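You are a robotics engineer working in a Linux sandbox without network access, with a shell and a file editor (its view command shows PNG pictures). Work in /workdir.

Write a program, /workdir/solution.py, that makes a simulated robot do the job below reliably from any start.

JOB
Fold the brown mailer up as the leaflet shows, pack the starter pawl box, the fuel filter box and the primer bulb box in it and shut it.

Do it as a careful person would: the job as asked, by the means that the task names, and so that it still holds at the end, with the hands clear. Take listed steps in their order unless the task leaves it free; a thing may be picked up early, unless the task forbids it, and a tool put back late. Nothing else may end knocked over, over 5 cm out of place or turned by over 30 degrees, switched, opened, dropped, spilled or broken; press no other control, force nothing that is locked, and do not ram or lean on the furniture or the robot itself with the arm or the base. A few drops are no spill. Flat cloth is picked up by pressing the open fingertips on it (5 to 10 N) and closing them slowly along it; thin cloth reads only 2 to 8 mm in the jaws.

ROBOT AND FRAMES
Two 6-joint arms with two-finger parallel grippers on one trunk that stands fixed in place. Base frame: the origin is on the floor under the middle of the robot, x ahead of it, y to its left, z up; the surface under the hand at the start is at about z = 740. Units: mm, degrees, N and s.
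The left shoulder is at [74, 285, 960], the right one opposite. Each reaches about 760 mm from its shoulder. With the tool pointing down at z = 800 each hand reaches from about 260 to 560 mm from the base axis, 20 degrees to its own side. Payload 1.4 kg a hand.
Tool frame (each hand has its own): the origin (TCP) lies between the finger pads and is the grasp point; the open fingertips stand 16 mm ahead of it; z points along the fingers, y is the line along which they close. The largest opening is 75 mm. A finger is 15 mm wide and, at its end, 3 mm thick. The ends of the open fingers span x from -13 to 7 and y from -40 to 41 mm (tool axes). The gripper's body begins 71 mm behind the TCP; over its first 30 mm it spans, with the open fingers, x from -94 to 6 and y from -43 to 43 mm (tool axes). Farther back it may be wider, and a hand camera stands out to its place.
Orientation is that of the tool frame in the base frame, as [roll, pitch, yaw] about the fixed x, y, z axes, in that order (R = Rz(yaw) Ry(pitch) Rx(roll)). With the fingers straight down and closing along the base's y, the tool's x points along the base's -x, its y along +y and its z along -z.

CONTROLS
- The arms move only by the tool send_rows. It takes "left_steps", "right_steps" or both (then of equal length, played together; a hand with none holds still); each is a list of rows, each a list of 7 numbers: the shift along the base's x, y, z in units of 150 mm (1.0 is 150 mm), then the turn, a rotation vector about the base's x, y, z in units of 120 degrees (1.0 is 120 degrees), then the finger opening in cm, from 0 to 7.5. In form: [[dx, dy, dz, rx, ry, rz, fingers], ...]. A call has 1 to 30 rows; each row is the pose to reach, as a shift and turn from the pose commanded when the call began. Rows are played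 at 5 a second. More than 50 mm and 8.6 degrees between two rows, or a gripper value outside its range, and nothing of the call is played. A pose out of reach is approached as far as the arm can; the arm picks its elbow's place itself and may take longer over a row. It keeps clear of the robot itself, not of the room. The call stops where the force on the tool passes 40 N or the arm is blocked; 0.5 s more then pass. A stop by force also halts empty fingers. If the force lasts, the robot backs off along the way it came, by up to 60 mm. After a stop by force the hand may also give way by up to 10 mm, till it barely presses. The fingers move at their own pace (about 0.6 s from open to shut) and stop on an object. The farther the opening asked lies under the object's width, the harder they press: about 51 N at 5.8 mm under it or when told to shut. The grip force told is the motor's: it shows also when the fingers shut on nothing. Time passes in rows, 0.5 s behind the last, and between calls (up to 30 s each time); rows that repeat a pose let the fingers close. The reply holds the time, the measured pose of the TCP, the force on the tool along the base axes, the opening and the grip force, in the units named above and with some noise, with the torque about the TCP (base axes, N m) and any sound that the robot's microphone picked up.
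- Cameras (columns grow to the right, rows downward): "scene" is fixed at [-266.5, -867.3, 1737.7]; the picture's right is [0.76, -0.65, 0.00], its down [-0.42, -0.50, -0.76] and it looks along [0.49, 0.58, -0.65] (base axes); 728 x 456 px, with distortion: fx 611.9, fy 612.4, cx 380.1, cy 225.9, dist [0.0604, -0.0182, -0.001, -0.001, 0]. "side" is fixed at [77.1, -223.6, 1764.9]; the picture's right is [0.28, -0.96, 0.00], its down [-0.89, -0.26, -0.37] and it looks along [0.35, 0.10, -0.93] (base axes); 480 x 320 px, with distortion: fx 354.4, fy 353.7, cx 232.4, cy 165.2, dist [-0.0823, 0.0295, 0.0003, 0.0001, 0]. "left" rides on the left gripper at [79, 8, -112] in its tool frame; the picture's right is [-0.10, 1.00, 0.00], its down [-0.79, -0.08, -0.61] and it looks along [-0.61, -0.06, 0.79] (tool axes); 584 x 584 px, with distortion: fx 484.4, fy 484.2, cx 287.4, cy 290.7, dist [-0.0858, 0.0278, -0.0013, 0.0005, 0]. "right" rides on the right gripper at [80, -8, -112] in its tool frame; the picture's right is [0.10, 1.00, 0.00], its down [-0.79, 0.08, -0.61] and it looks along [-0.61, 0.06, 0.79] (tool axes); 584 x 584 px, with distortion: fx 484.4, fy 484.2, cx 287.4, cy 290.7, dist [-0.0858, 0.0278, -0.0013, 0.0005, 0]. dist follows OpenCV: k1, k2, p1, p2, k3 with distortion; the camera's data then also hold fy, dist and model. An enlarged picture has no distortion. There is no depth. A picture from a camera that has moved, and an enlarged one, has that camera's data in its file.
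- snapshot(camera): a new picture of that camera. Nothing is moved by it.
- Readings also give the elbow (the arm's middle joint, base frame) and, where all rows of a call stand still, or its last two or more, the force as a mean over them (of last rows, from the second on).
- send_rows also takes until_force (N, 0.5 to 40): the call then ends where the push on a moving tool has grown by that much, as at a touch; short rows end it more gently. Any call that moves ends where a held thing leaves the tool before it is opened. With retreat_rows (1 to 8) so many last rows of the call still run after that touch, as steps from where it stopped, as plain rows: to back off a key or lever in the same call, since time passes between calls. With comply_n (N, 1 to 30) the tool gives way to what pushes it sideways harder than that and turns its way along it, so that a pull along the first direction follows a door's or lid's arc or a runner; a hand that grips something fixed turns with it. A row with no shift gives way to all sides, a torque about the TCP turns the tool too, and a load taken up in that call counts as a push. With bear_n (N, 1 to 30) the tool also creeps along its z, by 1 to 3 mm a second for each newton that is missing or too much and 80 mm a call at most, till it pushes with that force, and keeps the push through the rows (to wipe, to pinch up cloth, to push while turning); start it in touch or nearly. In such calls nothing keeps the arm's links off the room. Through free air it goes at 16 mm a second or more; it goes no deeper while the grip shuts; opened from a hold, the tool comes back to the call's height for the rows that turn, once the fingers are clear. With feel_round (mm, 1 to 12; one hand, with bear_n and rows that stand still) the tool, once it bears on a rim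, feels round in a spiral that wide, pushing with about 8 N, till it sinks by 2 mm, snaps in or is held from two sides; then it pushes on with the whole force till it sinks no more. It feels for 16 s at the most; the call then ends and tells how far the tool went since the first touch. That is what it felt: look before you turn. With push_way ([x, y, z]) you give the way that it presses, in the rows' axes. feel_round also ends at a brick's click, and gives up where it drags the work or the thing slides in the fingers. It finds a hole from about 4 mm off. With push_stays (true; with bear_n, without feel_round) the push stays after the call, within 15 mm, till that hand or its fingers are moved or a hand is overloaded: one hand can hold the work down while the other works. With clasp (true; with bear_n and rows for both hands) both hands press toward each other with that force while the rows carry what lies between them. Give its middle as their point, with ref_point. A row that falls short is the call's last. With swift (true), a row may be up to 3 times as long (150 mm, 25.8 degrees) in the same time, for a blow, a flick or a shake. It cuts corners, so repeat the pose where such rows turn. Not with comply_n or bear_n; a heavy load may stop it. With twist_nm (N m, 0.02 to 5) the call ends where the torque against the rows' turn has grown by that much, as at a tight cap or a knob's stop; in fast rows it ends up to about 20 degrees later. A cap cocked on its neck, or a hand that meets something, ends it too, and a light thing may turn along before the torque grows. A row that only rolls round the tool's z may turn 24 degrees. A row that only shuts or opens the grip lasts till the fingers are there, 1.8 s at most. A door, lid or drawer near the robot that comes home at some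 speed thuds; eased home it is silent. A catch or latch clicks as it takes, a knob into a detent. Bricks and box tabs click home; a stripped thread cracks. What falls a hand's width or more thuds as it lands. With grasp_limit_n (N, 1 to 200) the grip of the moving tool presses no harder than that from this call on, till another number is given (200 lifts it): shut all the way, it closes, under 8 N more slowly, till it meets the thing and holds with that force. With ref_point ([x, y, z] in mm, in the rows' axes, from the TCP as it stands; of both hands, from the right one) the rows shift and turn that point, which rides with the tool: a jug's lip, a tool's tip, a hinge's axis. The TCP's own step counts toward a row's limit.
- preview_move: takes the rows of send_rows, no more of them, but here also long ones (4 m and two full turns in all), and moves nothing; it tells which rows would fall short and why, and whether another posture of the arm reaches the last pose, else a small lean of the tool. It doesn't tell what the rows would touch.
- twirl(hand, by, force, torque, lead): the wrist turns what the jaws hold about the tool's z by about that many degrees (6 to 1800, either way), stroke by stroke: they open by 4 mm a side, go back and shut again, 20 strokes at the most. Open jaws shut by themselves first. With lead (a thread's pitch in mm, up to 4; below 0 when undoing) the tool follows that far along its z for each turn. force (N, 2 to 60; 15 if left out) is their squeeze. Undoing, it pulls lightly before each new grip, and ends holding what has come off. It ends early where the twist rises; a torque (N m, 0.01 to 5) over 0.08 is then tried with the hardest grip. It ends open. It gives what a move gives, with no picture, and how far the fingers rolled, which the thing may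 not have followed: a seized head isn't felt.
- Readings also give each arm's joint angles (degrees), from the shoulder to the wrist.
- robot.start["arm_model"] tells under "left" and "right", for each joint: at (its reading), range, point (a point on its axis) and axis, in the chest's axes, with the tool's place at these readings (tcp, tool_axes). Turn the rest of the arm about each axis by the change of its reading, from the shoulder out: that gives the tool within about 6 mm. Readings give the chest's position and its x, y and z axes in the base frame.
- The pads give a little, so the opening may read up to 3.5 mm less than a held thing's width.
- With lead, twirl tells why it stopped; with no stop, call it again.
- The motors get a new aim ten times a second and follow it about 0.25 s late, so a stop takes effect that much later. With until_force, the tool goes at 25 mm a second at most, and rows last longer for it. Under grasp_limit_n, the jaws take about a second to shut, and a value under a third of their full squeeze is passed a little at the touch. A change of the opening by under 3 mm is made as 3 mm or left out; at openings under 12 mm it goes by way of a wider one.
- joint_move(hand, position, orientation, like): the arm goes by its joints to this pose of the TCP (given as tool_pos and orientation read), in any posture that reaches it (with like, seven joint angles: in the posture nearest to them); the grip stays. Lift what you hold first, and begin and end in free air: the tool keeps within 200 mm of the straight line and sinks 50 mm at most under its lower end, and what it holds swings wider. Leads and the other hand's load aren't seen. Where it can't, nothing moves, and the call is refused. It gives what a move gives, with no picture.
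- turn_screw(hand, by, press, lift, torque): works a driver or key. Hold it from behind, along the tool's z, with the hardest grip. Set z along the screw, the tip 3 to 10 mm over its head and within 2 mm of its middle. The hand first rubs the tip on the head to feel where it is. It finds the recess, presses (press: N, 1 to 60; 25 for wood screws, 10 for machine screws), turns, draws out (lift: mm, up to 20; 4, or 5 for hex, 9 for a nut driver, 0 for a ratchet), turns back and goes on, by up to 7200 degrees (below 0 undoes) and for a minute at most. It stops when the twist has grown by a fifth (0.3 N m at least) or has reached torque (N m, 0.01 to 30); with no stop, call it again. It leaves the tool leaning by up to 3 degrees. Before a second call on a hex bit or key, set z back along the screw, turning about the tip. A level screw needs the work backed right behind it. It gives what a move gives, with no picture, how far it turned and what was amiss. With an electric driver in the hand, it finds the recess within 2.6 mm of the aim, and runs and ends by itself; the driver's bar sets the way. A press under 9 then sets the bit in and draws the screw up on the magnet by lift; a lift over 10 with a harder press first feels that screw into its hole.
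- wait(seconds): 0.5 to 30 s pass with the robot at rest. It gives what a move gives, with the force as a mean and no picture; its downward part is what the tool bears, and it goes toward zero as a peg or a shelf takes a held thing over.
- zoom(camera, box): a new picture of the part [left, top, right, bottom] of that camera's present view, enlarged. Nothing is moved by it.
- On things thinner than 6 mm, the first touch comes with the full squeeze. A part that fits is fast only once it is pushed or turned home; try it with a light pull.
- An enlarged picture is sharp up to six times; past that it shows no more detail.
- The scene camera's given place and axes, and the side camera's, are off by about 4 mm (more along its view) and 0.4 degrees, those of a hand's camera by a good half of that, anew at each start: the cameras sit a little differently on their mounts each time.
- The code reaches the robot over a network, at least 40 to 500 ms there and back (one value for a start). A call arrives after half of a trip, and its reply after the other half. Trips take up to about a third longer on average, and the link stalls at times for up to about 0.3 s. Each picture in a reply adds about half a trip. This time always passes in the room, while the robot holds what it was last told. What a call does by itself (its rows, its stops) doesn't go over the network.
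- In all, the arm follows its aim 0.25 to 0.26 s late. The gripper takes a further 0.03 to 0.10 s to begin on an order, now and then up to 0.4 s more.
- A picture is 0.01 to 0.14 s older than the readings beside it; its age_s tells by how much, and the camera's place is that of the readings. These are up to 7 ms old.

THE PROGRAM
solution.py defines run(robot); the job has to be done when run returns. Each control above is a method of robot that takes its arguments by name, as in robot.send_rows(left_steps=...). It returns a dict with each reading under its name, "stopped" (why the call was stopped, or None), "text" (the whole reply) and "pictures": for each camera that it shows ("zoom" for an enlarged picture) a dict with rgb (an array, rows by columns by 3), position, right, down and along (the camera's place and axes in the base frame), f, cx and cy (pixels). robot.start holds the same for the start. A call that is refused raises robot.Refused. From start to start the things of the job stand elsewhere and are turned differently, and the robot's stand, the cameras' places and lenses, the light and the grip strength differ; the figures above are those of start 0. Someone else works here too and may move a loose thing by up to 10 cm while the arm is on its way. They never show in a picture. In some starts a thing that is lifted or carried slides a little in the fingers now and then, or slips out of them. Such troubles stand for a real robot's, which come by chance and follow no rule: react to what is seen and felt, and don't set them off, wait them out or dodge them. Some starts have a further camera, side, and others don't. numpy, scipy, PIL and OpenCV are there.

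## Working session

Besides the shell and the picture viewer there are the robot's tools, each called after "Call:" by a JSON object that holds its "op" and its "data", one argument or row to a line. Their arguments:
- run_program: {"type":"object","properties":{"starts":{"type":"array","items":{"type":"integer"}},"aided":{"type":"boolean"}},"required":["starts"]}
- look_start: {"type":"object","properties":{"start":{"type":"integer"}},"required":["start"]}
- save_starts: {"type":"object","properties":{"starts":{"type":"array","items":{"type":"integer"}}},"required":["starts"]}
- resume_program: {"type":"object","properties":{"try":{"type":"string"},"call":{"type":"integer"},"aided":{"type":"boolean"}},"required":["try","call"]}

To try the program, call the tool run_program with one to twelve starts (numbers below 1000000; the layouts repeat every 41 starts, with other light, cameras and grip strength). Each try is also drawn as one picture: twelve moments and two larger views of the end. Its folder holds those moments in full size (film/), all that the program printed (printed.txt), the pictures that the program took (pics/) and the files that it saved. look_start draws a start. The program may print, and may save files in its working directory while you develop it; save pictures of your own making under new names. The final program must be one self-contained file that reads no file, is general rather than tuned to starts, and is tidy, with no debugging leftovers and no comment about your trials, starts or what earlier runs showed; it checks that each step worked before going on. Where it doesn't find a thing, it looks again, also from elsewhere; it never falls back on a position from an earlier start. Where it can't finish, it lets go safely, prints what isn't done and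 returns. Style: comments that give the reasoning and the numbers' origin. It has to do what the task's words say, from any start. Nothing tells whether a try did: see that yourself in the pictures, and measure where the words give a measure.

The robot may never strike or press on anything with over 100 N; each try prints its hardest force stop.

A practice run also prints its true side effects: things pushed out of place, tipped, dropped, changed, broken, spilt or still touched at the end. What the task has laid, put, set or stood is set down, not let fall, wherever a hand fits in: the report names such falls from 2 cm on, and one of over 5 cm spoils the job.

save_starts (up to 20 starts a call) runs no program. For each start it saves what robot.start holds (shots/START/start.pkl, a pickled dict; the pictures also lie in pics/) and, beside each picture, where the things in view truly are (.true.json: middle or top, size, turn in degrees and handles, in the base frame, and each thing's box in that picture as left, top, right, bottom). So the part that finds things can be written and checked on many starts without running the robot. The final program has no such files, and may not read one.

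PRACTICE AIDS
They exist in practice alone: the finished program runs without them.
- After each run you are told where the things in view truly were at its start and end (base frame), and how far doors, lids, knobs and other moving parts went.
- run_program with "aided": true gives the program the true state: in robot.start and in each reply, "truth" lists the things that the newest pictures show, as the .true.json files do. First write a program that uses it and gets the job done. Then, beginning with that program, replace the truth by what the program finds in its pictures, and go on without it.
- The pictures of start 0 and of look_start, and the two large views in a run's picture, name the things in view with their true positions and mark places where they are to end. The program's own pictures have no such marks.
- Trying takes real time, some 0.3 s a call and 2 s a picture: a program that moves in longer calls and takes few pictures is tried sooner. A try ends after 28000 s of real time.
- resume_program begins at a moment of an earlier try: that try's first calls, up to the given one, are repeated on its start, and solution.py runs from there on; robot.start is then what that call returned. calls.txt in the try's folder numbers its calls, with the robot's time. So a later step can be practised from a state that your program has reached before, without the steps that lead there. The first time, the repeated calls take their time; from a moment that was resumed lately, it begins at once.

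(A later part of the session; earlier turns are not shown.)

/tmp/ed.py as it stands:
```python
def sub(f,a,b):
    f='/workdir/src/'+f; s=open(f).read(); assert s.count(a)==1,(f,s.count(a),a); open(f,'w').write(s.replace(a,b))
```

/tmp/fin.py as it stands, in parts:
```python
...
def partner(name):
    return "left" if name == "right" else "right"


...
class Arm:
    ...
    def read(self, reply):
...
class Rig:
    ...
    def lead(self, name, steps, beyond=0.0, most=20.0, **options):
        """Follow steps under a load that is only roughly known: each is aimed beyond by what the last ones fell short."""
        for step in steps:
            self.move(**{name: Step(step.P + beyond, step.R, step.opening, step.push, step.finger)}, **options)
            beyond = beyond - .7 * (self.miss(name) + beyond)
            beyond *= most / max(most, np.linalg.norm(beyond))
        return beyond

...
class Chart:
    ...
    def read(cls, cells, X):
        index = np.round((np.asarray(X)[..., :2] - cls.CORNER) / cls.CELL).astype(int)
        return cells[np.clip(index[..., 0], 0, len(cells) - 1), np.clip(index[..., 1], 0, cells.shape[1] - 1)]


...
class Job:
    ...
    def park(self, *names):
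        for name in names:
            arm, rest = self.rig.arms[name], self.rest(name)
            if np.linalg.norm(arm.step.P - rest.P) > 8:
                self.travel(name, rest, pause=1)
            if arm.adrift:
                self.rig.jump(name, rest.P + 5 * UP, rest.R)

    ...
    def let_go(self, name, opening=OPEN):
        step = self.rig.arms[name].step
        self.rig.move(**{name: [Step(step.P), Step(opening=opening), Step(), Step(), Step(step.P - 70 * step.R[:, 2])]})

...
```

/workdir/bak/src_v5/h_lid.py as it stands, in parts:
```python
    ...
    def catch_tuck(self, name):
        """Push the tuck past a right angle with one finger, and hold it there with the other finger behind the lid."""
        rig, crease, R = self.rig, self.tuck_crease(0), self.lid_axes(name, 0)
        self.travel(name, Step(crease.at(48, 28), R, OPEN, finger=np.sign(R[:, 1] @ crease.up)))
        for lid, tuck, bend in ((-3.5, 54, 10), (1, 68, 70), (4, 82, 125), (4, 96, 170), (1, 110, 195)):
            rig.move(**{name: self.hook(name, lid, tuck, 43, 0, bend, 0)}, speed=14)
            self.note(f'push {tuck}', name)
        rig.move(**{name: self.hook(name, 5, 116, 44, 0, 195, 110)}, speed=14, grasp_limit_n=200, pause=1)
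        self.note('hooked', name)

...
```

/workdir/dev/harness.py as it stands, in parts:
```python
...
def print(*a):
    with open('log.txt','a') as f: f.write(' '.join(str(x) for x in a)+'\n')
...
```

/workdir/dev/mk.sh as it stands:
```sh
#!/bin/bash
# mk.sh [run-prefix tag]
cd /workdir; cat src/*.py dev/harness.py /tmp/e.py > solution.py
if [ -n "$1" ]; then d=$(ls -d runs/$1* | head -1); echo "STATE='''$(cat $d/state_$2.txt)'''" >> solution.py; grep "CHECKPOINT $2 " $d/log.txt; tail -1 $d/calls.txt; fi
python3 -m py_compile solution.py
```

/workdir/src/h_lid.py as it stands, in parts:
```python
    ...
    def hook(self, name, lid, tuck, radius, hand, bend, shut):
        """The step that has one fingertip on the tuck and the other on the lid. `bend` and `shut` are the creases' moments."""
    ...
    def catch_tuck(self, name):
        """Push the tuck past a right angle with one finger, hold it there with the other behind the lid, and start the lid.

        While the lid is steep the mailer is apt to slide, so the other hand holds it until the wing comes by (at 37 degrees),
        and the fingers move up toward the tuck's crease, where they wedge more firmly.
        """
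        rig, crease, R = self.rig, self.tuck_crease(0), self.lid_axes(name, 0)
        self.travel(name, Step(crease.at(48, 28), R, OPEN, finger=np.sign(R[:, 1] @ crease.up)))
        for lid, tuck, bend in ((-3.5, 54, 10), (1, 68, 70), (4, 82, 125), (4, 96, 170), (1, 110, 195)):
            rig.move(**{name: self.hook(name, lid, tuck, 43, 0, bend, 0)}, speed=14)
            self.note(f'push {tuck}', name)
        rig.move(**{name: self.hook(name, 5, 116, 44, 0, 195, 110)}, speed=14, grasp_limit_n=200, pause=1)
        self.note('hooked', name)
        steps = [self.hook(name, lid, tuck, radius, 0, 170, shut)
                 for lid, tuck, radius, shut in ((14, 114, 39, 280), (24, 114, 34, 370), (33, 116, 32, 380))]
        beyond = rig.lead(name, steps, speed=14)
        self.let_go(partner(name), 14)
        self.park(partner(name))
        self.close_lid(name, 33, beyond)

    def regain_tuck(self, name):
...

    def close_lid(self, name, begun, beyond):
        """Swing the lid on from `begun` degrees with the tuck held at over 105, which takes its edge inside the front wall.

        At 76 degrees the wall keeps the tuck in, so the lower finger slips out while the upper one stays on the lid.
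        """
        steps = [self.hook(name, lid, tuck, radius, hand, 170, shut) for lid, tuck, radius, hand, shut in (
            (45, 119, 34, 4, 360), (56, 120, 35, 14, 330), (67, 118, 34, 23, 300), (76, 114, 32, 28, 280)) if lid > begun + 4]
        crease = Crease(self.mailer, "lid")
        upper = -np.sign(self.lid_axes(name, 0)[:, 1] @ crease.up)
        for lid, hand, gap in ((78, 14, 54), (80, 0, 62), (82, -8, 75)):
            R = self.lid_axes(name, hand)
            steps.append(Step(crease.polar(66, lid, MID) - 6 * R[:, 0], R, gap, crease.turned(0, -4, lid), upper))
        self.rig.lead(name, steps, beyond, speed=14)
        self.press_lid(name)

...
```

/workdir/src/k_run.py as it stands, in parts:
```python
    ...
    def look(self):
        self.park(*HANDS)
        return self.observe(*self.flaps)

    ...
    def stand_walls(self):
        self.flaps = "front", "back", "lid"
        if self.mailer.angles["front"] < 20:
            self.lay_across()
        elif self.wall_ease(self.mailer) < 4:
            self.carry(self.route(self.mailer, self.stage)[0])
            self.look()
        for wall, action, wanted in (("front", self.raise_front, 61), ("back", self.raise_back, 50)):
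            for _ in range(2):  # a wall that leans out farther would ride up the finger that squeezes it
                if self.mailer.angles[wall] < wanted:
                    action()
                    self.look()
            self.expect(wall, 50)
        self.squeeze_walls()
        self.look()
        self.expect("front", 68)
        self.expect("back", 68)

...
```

```bash
cd /workdir && sed -n 1,200p src/g_fold.py
```

```text
    # ------------------------------------------------------------ basic moves on the card

    def approach(self, name, P, R, opening, height=60.0, finger=0):
        """Come over P through free air and down to just above it."""
        self.travel(name, Step(P + height * UP, R, opening, finger=finger))
        self.rig.move(**{name: Step(P + 10 * UP, finger=finger)})
        self.rig.settle(name)

    def hold(self, name, P, R, push, opening=POKE, height=90.0):
        """Come down on P and keep pressing there, so that the mailer stays put."""
        self.approach(name, P, R, opening, height)
        self.confirm(name)
        self.rig.move(**{name: [Step(P), Step(P, push=push)]}, speed=12, pause=1)

    def crack(self, name, crease, radius, top, squeeze, lift):
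        """Bend a flat flap up by friction, so that it keeps a gap to the bench. Tells the angle it got to.

        One finger stands on the bench and presses its pad against the flap's cut edge. The pad must be nearly
        upright to meet the 3 mm edge at its foot; a lean of 4 degrees just keeps the other finger off the card.
        """
        rig, arm = self.rig, self.rig.arms[name]
        R = crease.leaning(4)
        outer = np.sign(R[:, 1] @ crease.out)
        self.approach(name, crease.at(radius + 12, 0), R, 70, 40, outer)
        rig.move(**{name: [Step(crease.at(radius + 12, 0), push=-3 * UP, finger=outer),
                           Step(crease.at(radius, 0), push=crease.way(-squeeze, -4), finger=outer)]}, speed=8, pause=1)
        self.note('edge', name)
        best = 0.0
        for angle in np.arange(5, top + 25, 5):
            push = crease.turned(-squeeze, -lift * min(1, .17 + angle / 15), angle)
            rig.move(**{name: Step(crease.polar(radius, angle, 1), push=push, finger=outer)}, speed=10)
            P, R = arm.pose()
            tip = P + outer * arm.gap / 2 * R[:, 1]
            reached, held = crease.angle_at(tip, 1), np.linalg.norm(tip - crease.at(0, MID)) > radius - 14
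            self.note(f'crack {angle} {reached:.0f} r{np.linalg.norm(tip - crease.at(0, MID)):.1f}', name)
            best = max(best, reached) if held else best
            if reached > top or not held:
                break
        if held:
            lower = [Step(crease.polar(radius, angle, 1), push=crease.turned(-squeeze, -1, angle), finger=outer) for angle in (20, 13)]
            rig.move(**{name: lower + [Step(crease.polar(radius, 13, 1), finger=outer), Step(crease.polar(radius + 20, 13), finger=outer)]})
        else:
            rig.move(**{name: [Step(tip + 25 * UP, finger=outer),
                               Step(crease.at(radius + 12, (tip - crease.origin) @ UP + 30), finger=outer)]})
        return best

    def get_under(self, name, crease, radius, depth, top, squeeze, lift, flat):
        """Bring the shut fingertips `depth` under a flap; if it lies `flat` on the bench, bend it up first."""
        rig = self.rig
        for attempt in range(4):
            if (flat or attempt) and self.crack(name, crease, radius, top, squeeze, lift) < top - 6 and attempt % 2 == 0:
                continue
            self.travel(name, Step(crease.at(radius + 24, 50), crease.leaning(52), 0))
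            rig.move(**{name: Step(crease.at(radius + 17, 12))})
            rig.move(**{name: Step(crease.at(radius + 15, 2), push=-1.5 * UP)}, speed=10)
            self.note('down', name)
            height = (rig.arms[name].pose()[0] - crease.origin) @ UP + .5
            rig.move(**{name: [Step(crease.at(radius + 13, height)),
                               Step(crease.at(radius - depth, height), push=crease.way(-2, 0))]}, speed=10)
            self.note('under', name)
            if rig.miss(name) @ crease.out < depth - 3:
                return
            rig.move(**{name: [Step(crease.at(radius + 15, 3)), Step(crease.at(radius + 20, 40))]})
        raise Trouble("a flap could not be lifted off the bench")

    def sweep(self, name, crease, path, moment, most=14.0):
        """Push a panel round its crease. `path` lists radius, angle and tool axes.

        The arm is soft, so each step is sent with the force that the last one turned out to need.
        """
        rig, arm = self.rig, self.rig.arms[name]
        for radius, angle, R in path:
            normal = crease.turned(0, -1, angle)
            rig.move(**{name: Step(crease.polar(radius, angle, TOUCH), R, push=moment / radius * normal)}, speed=14)
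            lag = -rig.miss(name) @ normal
            self.note(f'sweep {radius:.0f} {angle:.0f} M{moment:.0f} lag {lag:.1f} at {crease.angle_at(arm.pose()[0], TOUCH):.0f}', name)
            moment = np.clip(moment + .7 * lag / arm.give(normal) * radius, 0, most * radius)
        return crease.angle_at(arm.pose()[0], TOUCH)

    # ------------------------------------------------------------ the front and back walls

    def wall_creases(self, m, front=28, back=50):
        """For the blank lying across: the hand on the front wall's side, the other, and the two walls' creases.

        They are taken a little aside, away from the robot; that also misses the front wall's thumb notch.
        """
        far = np.sign(m.way(1, 0)[0])
        return (*(HANDS if m.way(0, -1)[1] > 0 else HANDS[::-1]), Crease(m, "front", front * far), Crease(m, "back", back * far))

    def behind_front(self, crease):
        """The pose that holds the floor down while the front wall is raised, leaning out of the wall's way."""
        return crease.at(-72, 5), turn(crease.out * np.sign(crease.out[1]), 10) @ leaning(-crease.out, 45, BACKWARD)

    def wall_ease(self, m):
        """How easily the hands take the outermost poses of raising the two walls, with the blank lying at m."""
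        near, far, c, b = self.wall_creases(m)
        return min(self.ease(near, [(c.at(5, 30), c.leaning(4)), (c.at(100, 50), c.leaning(52)), (c.polar(48, 70), c.leaning(70)),
                                    (c.polar(48, 150), c.leaning(70)), (c.at(-36, 95), c.leaning(15))]),
                   self.ease(far, [self.behind_front(c), (b.polar(195, 35), b.leaning(4)), (b.at(253, 50), b.leaning(52)),
                                   (b.polar(48, 150), b.leaning(70))]))

    def easing_off(self, crease, angle):
        """The steps that let an overbent wall come back."""
        return [Step(crease.polar(48, a, TOUCH), push=crease.turned(0, -f, a))
                for a, f in ((145, 5), (120, 3), (95, 1), (70, 0)) if a < angle] + [Step(crease.at(100, 60), crease.leaning(52))]

    def raise_front(self):
        """Bend the front wall well past upright. One that was bent before starts out slack, and is taken a little farther."""
        rig, m = self.rig, self.mailer
        near, far, c, _ = self.wall_creases(m)
        self.hold(far, *self.behind_front(c), c.way(5.5, -20))
        self.get_under(near, c, 63, 15, 26, 14, 6, m.angles["front"] < 14)
        rig.move(**{near: Step(c.polar(48, 18, TOUCH), push=c.turned(-4, -4, 18))}, speed=10)
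        moment, top = (220, 134) if m.angles["front"] < 40 else (40, 140)
        self.sweep(near, c, [(48, a, c.leaning(np.interp(a, [60, 130], [52, 70]))) for a in (35, 50, 68, 86, 104, 122, top)], moment)
        rig.move(**{near: self.easing_off(c, top)}, speed=14)
        rig.move(**{far: [Step(c.at(-72, 5)), Step(c.at(-76, 55)), Step(c.at(-150, 100))]})
        m.angles["front"] = 62

    def raise_back(self):
        """Lift the lid by its far edge, then slide down it to the back wall, which the lid alone would not bend far enough."""
        rig, m = self.rig, self.mailer
        near, far, c, b = self.wall_creases(m)
        self.hold(near, c.at(-36, 5), c.leaning(15), c.way(-2, -16))
        self.get_under(far, b, 229, 26, 26, 6, 2, m.angles["back"] < 8)
        path = [(203, 8), (203, 18), (203, 30), (200, 45), (195, 60), (180, 75), (140, 85), (100, 90), (70, 95),
                (48, 100), (48, 112), (48, 124), (48, 135)]
        self.sweep(far, b, [(r, a, b.leaning(np.interp(a, [90, 130], [52, 70]))) for r, a in path], 200)
        rig.move(**{far: self.easing_off(b, 135)}, speed=14)
        self.lift_off(near)
        m.angles.update(back=65, lid=-3)

    def squeeze_walls(self):
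        """Overbend both walls against each other, so that they stay nearly upright and the mailer stays put."""
        rig, m = self.rig, self.mailer
        near, far, c, b = self.wall_creases(m, 20, 20)
        creases = {near: c, far: b}
        for name, crease in creases.items():
            self.travel(name, Step(crease.at(90, 45), crease.leaning(55), 0))
        rig.move(**{name: Step(crease.polar(48, 42, 12)) for name, crease in creases.items()})
        for angle, force in ((70, 1), (85, 2), (100, 3), (115, 4), (130, 5), (142, 8), (150, 13)):
            rig.move(**{name: Step(k.polar(48, angle, TOUCH), k.leaning(np.interp(angle, [70, 130], [55, 70])),
                                   push=k.turned(0, -force, angle)) for name, k in creases.items()}, speed=12)
            self.note(f'squeeze {angle}', *HANDS)
        rig.wait(15)  # a crease that is held bent springs back less
        self.note('squeezed', *HANDS)
        rig.move(**{name: self.easing_off(crease, 150) for name, crease in creases.items()}, speed=14)
        m.angles.update({wall + "ear" + tag: -12 for wall in ("front", "back") for tag in "RL"}, front=88, back=87)

    def pinch_pose(self, mailer, aside, camera):
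        """Fingertips astride the standing front wall, 28 mm down from its top."""
        crease = Crease(mailer, "front", aside)
        angle = min(90, mailer.angles["front"])
        return crease.polar(35, angle), leaning(crease.out, 90 - angle, camera * crease.along)

    def carry(self, stages):
        """Take the mailer by its front wall and slide it through the stages, as far as one hold allows."""
        rig = self.rig

        def merit(choice):
            name, eases = choice[0], []
            for stage in stages:
                P, R = self.pinch_pose(stage, *choice[1:])
                ease = self.ease(name, [(P, R), (P + 60 * UP, R)])
                if ease < 6 or stage.way(0, -1)[1] * rig.arms[name].side < -.75:
                    break
                eases.append(ease)
            return len(eases), min(eases, default=0)

        choice = max(((name, aside, camera) for name in HANDS for aside in (-45, 45) for camera in (-1, 1)), key=merit)
        name, count = choice[0], merit(choice)[0]
        if count < 2:
            raise Trouble("the front wall is out of reach")
        poses = [self.pinch_pose(stage, *choice[1:]) for stage in stages[:count]]
        P, R = poses[0]
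        self.travel(name, Step(P + 50 * UP, R, 40))
        self.confirm(name)
        rig.move(**{name: Step(P)})
        rig.settle(name)
        rig.move(**{name: Step(opening=0)}, grasp_limit_n=25, pause=4)
        self.note(f'pinched {choice} {count}/{len(stages)}', name)
        rig.move(**{name: [Step(P + 3 * UP, R) for P, R in poses]}, speed=18)
        rig.settle(name)
        self.note('carried', name)
        self.mailer = stages[count - 1]
        rig.move(**{name: Step(opening=30)}, pause=1)
        rig.move(**{name: Step(poses[-1][0] + 60 * UP)})
        self.park(name)

    def lift_off(self, name):
        P = self.rig.arms[name].step.P
        self.rig.move(**{name: [Step(P), Step(P + 100 * UP)]})

    def let_go(self, name, opening=OPEN):
        step = self.rig.arms[name].step
        self.rig.move(**{name: [Step(step.P), Step(opening=opening), Step(), Step(), Step(step.P - 70 * step.R[:, 2])]})

    def hold_wall(self, name, low=False):
        """Hold the mailer by its front wall, near the hand's own end; that also stands the wall upright.
```

```bash
cd /workdir && cat > /tmp/st.py <<'E'
import glob,re
rows=[]
for d in sorted(glob.glob('runs/*_start*/log.txt')):
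    run=int(d.split('/')[1].split('_')[0]); st=int(d.split('start')[1].split('/')[0])
    if run<85: continue
    t=open(d).read()
    if 'squeeze 70' not in t: continue
    pre=t[:t.index('squeeze 70')]
    obs=re.findall(r'front (\d+)/(\d+) back (-?\d+)/(-?\d+)',pre)
    sq=re.findall(r'^squeeze.*$',t,re.M)[:7]
    tilt=[int((re.search(r' t(\d+)',l) or [0,0])[1]) for l in sq]
    fm=re.findall(r'^sweep 48 1[34]\d .* r .*F=([\d.]+)',pre,re.M)
    rows.append((st%41,st,run,obs,max(tilt)))
for r in sorted(rows): print(r[0],r[1],r[2],' '.join(f'{a}/{b}' for a,b,c,d in r[3]),'back',r[3][-1][2:] if r[3] else '', 'tilt',r[4])
E
python3 /tmp/st.py | cut -c1-100
```

```text
0 164 131 64/65 68/64 back ('55', '56') tilt 2
1 165 131 67/67 68/67 back ('57', '56') tilt 3
2 166 131 66/66 66/66 back ('59', '53') tilt 5
3 167 131 68/64 67/64 back ('60', '57') tilt 3
4 168 131 67/66 68/66 back ('55', '55') tilt 2
5 169 131 67/66 67/66 back ('58', '56') tilt 3
6 170 131 66/63 67/63 back ('55', '52') tilt 2
27 150 115 54/54 back ('57', '56') tilt 35
27 150 116 53/54 back ('58', '56') tilt 3
27 150 117 54/54 67/68 68/68 back ('56', '55') tilt 2
27 150 118 54/54 68/68 67/68 back ('57', '56') tilt 1
27 191 131 62/58 58/58 back ('55', '54') tilt 35
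39 162 131 69/67 69/67 back ('58', '56') tilt 1
40 163 131 65/66 65/66 back ('58', '56') tilt 3
```

```bash
cd /workdir && sed -i 's/if run<85: continue/if run<0: continue/' /tmp/st.py && python3 /tmp/st.py | cut -c1-100 | awk '{print}' | head -100; ls runs | wc -l; du -sh runs
```

```text
0 164 131 64/65 68/64 back ('55', '56') tilt 2
1 165 131 67/67 68/67 back ('57', '56') tilt 3
2 2 44  back  tilt 1
2 166 131 66/66 66/66 back ('59', '53') tilt 5
3 167 131 68/64 67/64 back ('60', '57') tilt 3
4 168 131 67/66 68/66 back ('55', '55') tilt 2
5 169 131 67/66 67/66 back ('58', '56') tilt 3
6 170 131 66/63 67/63 back ('55', '52') tilt 2
27 150 115 54/54 back ('57', '56') tilt 35
27 150 116 53/54 back ('58', '56') tilt 3
27 150 117 54/54 67/68 68/68 back ('56', '55') tilt 2
27 150 118 54/54 68/68 67/68 back ('57', '56') tilt 1
27 191 131 62/58 58/58 back ('55', '54') tilt 35
39 162 131 69/67 69/67 back ('58', '56') tilt 1
40 163 131 65/66 65/66 back ('58', '56') tilt 3
281
9.1G	runs
```

```bash
cd /workdir && cat > /tmp/p.py <<'E'
exec(open('/tmp/ed.py').read())
sub('h_lid.py', '''        """Push the tuck past a right angle with one finger, hold it there with the other behind the lid, and start the lid.

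        While the lid is steep the mailer is apt to slide, so the other hand holds it until the wing comes by (at 37 degrees),
        and the fingers move up toward the tuck's crease, where they wedge more firmly.
        """
''', '''        """Push the tuck past a right angle with one finger, and hold it there with the other finger behind the lid."""
''')
sub('h_lid.py', '''        steps = [self.hook(name, lid, tuck, radius, 0, 170, shut)
                 for lid, tuck, radius, shut in ((14, 114, 39, 280), (24, 114, 34, 370), (33, 116, 32, 380))]
        beyond = rig.lead(name, steps, speed=14)
        self.let_go(partner(name), 14)
        self.park(partner(name))
        self.close_lid(name, 33, beyond)
''', '')
E
python3 /tmp/p.py; sed -n '/def shut/,/def withdraw/p' bak/src_v5/k_run.py; sed -n '/def close_lid/,/def lid_pressing/p' bak/src_v5/h_lid.py; cat /tmp/e.py; cat dev/harness.py
```

```text
    def shut(self):
        self.flaps = "back", "lid", "tuck"
        if self.mailer.angles["lid"] > 70:
            self.travel("left", self.lid_pressing("left", 55))
            self.press_lid("left")
        else:
            self.bring_round()
            self.hold_wall("right", True)
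            if self.mailer.angles["tuck"] < 35:
                self.fold_tuck("left")
            self.catch_tuck("left")
            self.let_go("right", 30)
            self.park("right")
            self.close_lid("left")
        self.look()
        self.expect("lid", 85)

    def withdraw(self, name):
    def close_lid(self, name):
        """Swing the lid down with the tuck held at 114 degrees, which takes its edge inside the front wall.

        At 76 degrees the wall keeps the tuck in, so the lower finger slips out while the upper one stays on the lid.
        """
        rig, m = self.rig, self.mailer
        steps = [self.hook(name, lid, tuck, radius, hand, 170, shut) for lid, tuck, radius, hand, shut in (
            (14, 114, 43, 0, 280), (24, 114, 42, 0, 370), (34, 114, 41, 0, 380), (45, 114, 39, 4, 360),
            (56, 114, 38, 14, 330), (67, 114, 35, 23, 300), (76, 112, 32, 28, 280))]
        crease = Crease(m, "lid")
        upper = -np.sign(self.lid_axes(name, 0)[:, 1] @ crease.up)
        for lid, hand, gap in ((78, 14, 54), (80, 0, 62), (82, -8, 75)):
            R = self.lid_axes(name, hand)
            steps.append(Step(crease.polar(66, lid, MID) - 6 * R[:, 0], R, gap, crease.turned(0, -4, lid), upper))
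        rig.lead(name, steps, speed=14)
        self.press_lid(name)

    def lid_pressing(self, name, lid, force=0.0):
def experiment(robot,j,g,m):
    ROBOT[0]=robot; stages_from(j,0,11,4)


# ======== development harness
import pickle, base64, zlib, time
np.set_printoptions(precision=1, suppress=True, linewidth=200)
def print(*a):
    with open('log.txt','a') as f: f.write(' '.join(str(x) for x in a)+'\n')
def truth(r): return {t['name'].replace('brown mailer ','').replace('brown mailer','M'):t for t in r.get('truth',[])}
SHORT={'front wall':'F','back wall':'B','lid':'L','tuck flap':'T','right outer wall':'RO','right wall top':'RT','right inner wall':'RI','left outer wall':'LO','left wall top':'LT','left inner wall':'LI','right front ear':'RFe','right back ear':'RBe','left front ear':'LFe','left back ear':'LBe','right lid wing':'Rw','left lid wing':'Lw'}
def angles(r):
    t=truth(r); m=t.get('M',{})
    return f"M{[int(x) for x in m.get('centre',[])]} {m.get('yaw')} t{m.get('tilt')} "+' '.join(f"{SHORT[k]}={t[k]['now']:.1f}" for k in SHORT if k in t and abs(t[k]['now'])>0.4)
class Rec:
    def __init__(s,robot): s._r=robot; s.start=robot.start; s.Refused=robot.Refused; s.log=[('start',{},robot.start)]
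    def __getattr__(s,n):
        if n.startswith('__'): raise AttributeError(n)
        def f(**k):
            r=getattr(s._r,n)(**k); s.log.append((n,k,r)); return r
        return f
    def save(s): pickle.dump(s.log,open('rec.pkl','wb'))
def true_mailer(r,old=None):
    t=truth(r); m=t['M']; M=Mailer(*m['centre'][:2],m['yaw'],old and old.angles)
    for k,n in NAMES.items():
        if k in t: M.angles[n]=t[k]['now']
    return M
NAMES={'front wall':'front','back wall':'back','lid':'lid','tuck flap':'tuck','right outer wall':'outerR','right wall top':'topR','right inner wall':'innerR','left outer wall':'outerL','left wall top':'topL','left inner wall':'innerL','right front ear':'frontearR','right back ear':'backearR','left front ear':'frontearL','left back ear':'backearL','right lid wing':'wingR','left lid wing':'wingL'}
def dump(job,tag):
    r=job.rig.robot; job.rig.robot=None; rep=job.rig.reply; job.rig.reply=None; job.views=[]
    def flat(o):
        if isinstance(o,(Rig,Arm,ArmModel,Step,Mailer,Sample,Job,Stance,Box,Bench)): return {'__c':type(o).__name__,**{k:flat(v) for k,v in o.__dict__.items()}}
        if isinstance(o,dict): return {k:flat(v) for k,v in o.items()}
        if isinstance(o,(list,tuple)): return type(o)(flat(v) for v in o)
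        return o
    open(f'state_{tag}.txt','w').write(base64.b85encode(zlib.compress(pickle.dumps(flat(job)))).decode())
    job.rig.robot=r; job.rig.reply=rep; print('CHECKPOINT',tag,'clock',rep['clock'],'calls',len(r.log)-1)
def restore(robot,text):
    def un(o):
        if isinstance(o,dict) and '__c' in o:
            x=object.__new__(globals()[o['__c']]); x.__dict__.update({k:un(v) for k,v in o.items() if k!='__c'}); return x
        if isinstance(o,dict): return {k:un(v) for k,v in o.items()}
        if isinstance(o,(list,tuple)): return type(o)(un(v) for v in o)
        return o
    job=un(pickle.loads(zlib.decompress(base64.b85decode(text)))); fresh=Job(robot)
    for k,v in fresh.__dict__.items(): job.__dict__.setdefault(k,v)
    for k,v in fresh.rig.__dict__.items(): job.rig.__dict__.setdefault(k,v)
    for a in job.rig.arms.values(): a.step.push=np.r_[a.step.push,0,0,0][:6]; a.__dict__.setdefault('refused',[])
    job.rig.robot=robot; job.rig.reply=robot.start; return job
def say(job,tag,*hands):
    g=job.rig; m=job.mailer
    print(tag,*[f"{h[0]} {m.local(g.arms[h].pose()[0])} miss {g.miss(h)@m.axes} F{g.arms[h].push()@m.axes} o{g.arms[h].gap:.0f}" for h in hands],angles(g.reply),*[l for l in g.reply['text'].split('\n') if l.startswith('heard')])
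def peek(job,X,half=70,cam='scene'):
    v=View(PICS[cam]); c=v.project(X); H,W=v.rgb.shape[:2]; hw=half*W/H; c=np.clip(c,[hw,half],[W-hw,H-half])
    return job.rig.robot.zoom(camera=cam,box=[int(c[0]-hw),int(c[1]-half),int(c[0]+hw),int(c[1]+half)])
Job.note=lambda j,tag,*h: say(j,tag,*h)
FING=np.array([(0,2,-5,5),(-6,4,-22,10),(-8,9,-45,14),(-32,10,-52,13),(-10,13,-70,16),(-45,13,-70,16),(-80,13,-76,14)],float)
BODY=np.array([(-10,30,-92,17),(-10,-30,-92,17),(-78,30,-92,17),(-78,-30,-92,17),(-44,25,-95,21),(-44,-25,-95,21),(-82,0,-112,16),(-44,0,-125,30),(-44,0,-160,30),(20,2,-138,6),(50,5,-138,6),(86,8,-137,16)],float)
def balls(side,q,op):
    P,R,pts,ax=chain(side,q)
    b=np.vstack([(FING+[0,op/2,0,0])*[1,s,1,1] for s in(1,-1)]+[BODY*[1,side,1,1]])
    return np.vstack([P+b[:,:3]@R.T,pts[4],pts[4]+68*ax[4],pts[3],(pts[3]+pts[4])/2]),np.r_[b[:,3],36,33,42,36]
def armgap(ql,ol,qr,orr,fingers=True):
    c1,r1=balls(1,ql,ol); c2,r2=balls(-1,qr,orr); D=np.linalg.norm(c1[:,None]-c2,axis=2)-r1[:,None]-r2
    if not fingers: D[:14,:14]=999; D[[0,1,7,8]]=999; D[:,[0,1,7,8]]=999
    return D.min()
def posed(name,P,R,op,push=(0,0,0),finger=0):
    a=Arm(name); a.model=ArmModel(a.side,np.zeros(23)); q=inverse(a.side,np.asarray(P,float)-finger*op/2*R[:,1],R)
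    return None if q is None else (q,q+a.load(q,np.asarray(push,float))*(1/STIFFNESS+ArmModel(1).flex),op)
def report(l,r):
    if l is None or r is None: return 'unreachable'
    return f"margin {margin(l[0]):.0f}/{margin(l[1]):.0f} {margin(r[0]):.0f}/{margin(r[1]):.0f} body {body_clearance(1,l[1]):.0f} {body_clearance(-1,r[1]):.0f} gap real {armgap(l[0],l[2],r[0],r[2]):.0f} cmd {armgap(l[1],l[2],r[1],r[2],False):.0f}"
PICS={}
def run(robot):
    robot=Rec(robot)
    try:
        if 'STATE' in globals():
            j=restore(robot,STATE); PICS['scene']=robot.snapshot(camera='scene')['pictures']['scene']
        else: j=Job(robot); PICS['scene']=robot.start['pictures']['scene']
        Rig.note=lambda g,tag,*h: say(j,tag,*h)
        experiment(robot,j,j.rig,j.mailer)
    except Exception:
        import traceback; print(traceback.format_exc()[-900:]); print(robot.log[-1][2]['text'][:400])
    for n,k,r in robot.log:
        r.pop('pictures',None) if n!='start' else None
    pickle.dump(OBS,open('obs.pkl','wb'))
    robot.save()
def look(j,tag='',cam='side'):
    j.rig.robot.snapshot(camera=cam); j.rig.take(j.rig.robot.wait(seconds=.5)); j.mailer=true_mailer(j.rig.reply,j.mailer); say(j,tag)
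def adopt(j):
    for n,a in j.rig.arms.items(): a.read(j.rig.reply)
Job.log=lambda j,*a: print(*[np.round(x,1) if isinstance(x,(float,list,np.ndarray)) else x for x in a])

OBS=[]
_fit_mailer=fit_mailer
def fit_mailer(evidence,mailer,flaps):
    t0=time.process_time(); log=ROBOT[0].log; T={}
    for n,k,r in log[-len(evidence):]: T.update(truth(r))
    tr={n:T[k]['now'] for k,n in NAMES.items() if k in T}; tp=[*T['M']['centre'][:2],T['M']['yaw']] if 'M' in T else None
    OBS.append(dict(call=len(log)-1,prior=(mailer.place(),dict(mailer.angles)),flaps=flaps,truth=(tp,tr),ev=[(e.view.C,e.view.R,e.view.K,e.view.dist,zlib.compress((e.known+e.inside).astype(np.uint8).tobytes())) for e in evidence]))
    m=_fit_mailer(evidence,mailer,flaps)
    d=lambda a,b: np.r_[a[0]-b[0],a[1]-b[1],wrap(a[2]-b[2])]
    print('OBS',len(log)-1,f't{log[-1][2].get("clock",0):.0f}',np.r_[m.x,m.y,wrap(m.yaw)],'moved',d(m.place(),mailer.place()),'err',d(m.place(),tp) if tp else None,f'fit {mismatch(evidence,m)/max(1,sum(e.inside.sum() for e in evidence)):.3f} cpu {time.process_time()-t0:.1f}',*[f'{f} {m.angles[f]:.0f}/{tr.get(f,np.nan):.0f}' for f in PANELS if f in flaps or abs(m.angles[f]-tr.get(f,m.angles[f]))>12])
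    return m
ROBOT=[None]
def stages_from(j,first=0,last=99,tries=3):
    ROBOT[0]=j.rig.robot
    for k,(what,stage) in enumerate(j.stages()):
        if first<=k<=last:
            print('STAGE',k,what,'clock',j.rig.reply['clock'])
            if not j.attempt(what,stage,tries): print('FAILED',k,what); return False
            dump(j,f's{k}')
    print('DONE',j.rig.reply['clock']); return True
def _attempt(self, what, stage, tries=4):
    for k in range(tries):
        try:
            if k: self.recover()
            stage(); return True
        except Trouble as trouble: print(f"While {what}: {trouble}.")
        except Exception:
            import traceback; print(f"While {what}: BUG",traceback.format_exc()[-900:])
    return False
Job.attempt=_attempt
```

```bash
cd /workdir && cat > /tmp/p.py <<'E'
exec(open('/tmp/ed.py').read())
sub('h_lid.py', '''    def close_lid(self, name, begun, beyond):
        """Swing the lid on from `begun` degrees with the tuck held at over 105, which takes its edge inside the front wall.
''', '''    def close_lid(self, name, begun=0.0, beyond=0.0):
        """Swing the lid down from `begun` degrees with the tuck held at 114, which takes its edge inside the front wall.
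''')
sub('h_lid.py', '''            (45, 119, 34, 4, 360), (56, 120, 35, 14, 330), (67, 118, 34, 23, 300), (76, 114, 32, 28, 280)) if lid > begun + 4]
''', '''            (14, 114, 43, 0, 280), (24, 114, 42, 0, 370), (34, 114, 41, 0, 380), (45, 114, 39, 4, 360),
            (56, 114, 38, 14, 330), (67, 114, 35, 23, 300), (76, 112, 32, 28, 280)) if lid > begun + 4]
''')
sub('k_run.py', '''            self.catch_tuck("left")
        self.look()
''', '''            self.catch_tuck("left")
            self.let_go("right", 30)
            self.park("right")
            self.close_lid("left")
        self.look()
''')
sub('k_run.py', '("front", self.raise_front, 61)', '("front", self.raise_front, 65)')
E
python3 /tmp/p.py; diff bak/src_v5/h_lid.py src/h_lid.py; diff bak/src_v5/k_run.py src/k_run.py; dev/mk.sh
```

```text
102,103c102,118
<     def close_lid(self, name):
<         """Swing the lid down with the tuck held at 114 degrees, which takes its edge inside the front wall.
---
>     def regain_tuck(self, name):
>         """After a miss the tuck overhangs the front wall, which then cannot be held. So tuck and lid are squeezed together.
> 
>         That also pushes the lid down; from 60 degrees on the tuck's edge would meet the wall. A lid that is already far down
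>         gives the rear finger no purchase, so the other hand then stands behind the back wall as a stop.
>         """
>         m, s = self.mailer, self.rig.arms[name].side
>         lid, tuck = m.angles["lid"], m.angles["tuck"]
>         end = min(lid + 24, 57)
>         if lid > 35:
>             self.hold(partner(name), m.at(10 * s, 65, 52), leaning(m.way(s, 0), 52, m.way(s, -.85)), np.zeros(3))
>         steps = [self.hook(name, *angles, 40, 0, 0, 1) for angles in np.linspace((lid, tuck), (end, 120), 5)]
>         self.travel(name, Step(steps[0].P + 25 * UP, steps[0].R, OPEN, finger=steps[0].finger))
>         self.close_lid(name, end, self.rig.lead(name, steps + steps[-1:], speed=14, grasp_limit_n=200, pause=1))
> 
>     def close_lid(self, name, begun=0.0, beyond=0.0):
>         """Swing the lid down from `begun` degrees with the tuck held at 114, which takes its edge inside the front wall.
107d121
<         rig, m = self.rig, self.mailer
110,111c124,125
<             (56, 114, 38, 14, 330), (67, 114, 35, 23, 300), (76, 112, 32, 28, 280))]
<         crease = Crease(m, "lid")
---
>             (56, 114, 38, 14, 330), (67, 114, 35, 23, 300), (76, 112, 32, 28, 280)) if lid > begun + 4]
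>         crease = Crease(self.mailer, "lid")
116c130
<         rig.lead(name, steps, speed=14)
---
>         self.rig.lead(name, steps, beyond, speed=14)
23c23
<         for wall, action, wanted in (("front", self.raise_front, 61), ("back", self.raise_back, 50)):
---
>         for wall, action, wanted in (("front", self.raise_front, 65), ("back", self.raise_back, 50)):
92c92,93
<         if self.mailer.angles["lid"] > 70:
---
>         again = self.mailer.angles["lid"] > 70
>         if again:
94a96,97
>         elif self.mailer.angles["lid"] > 8 and self.mailer.angles["tuck"] > 35:
>             self.regain_tuck("left")
105c108
<         self.expect("lid", 85)
---
>         self.expect("lid", 83 if again else 86)  # the outline of a lid that is right down is matched by 84 to 90 degrees
```

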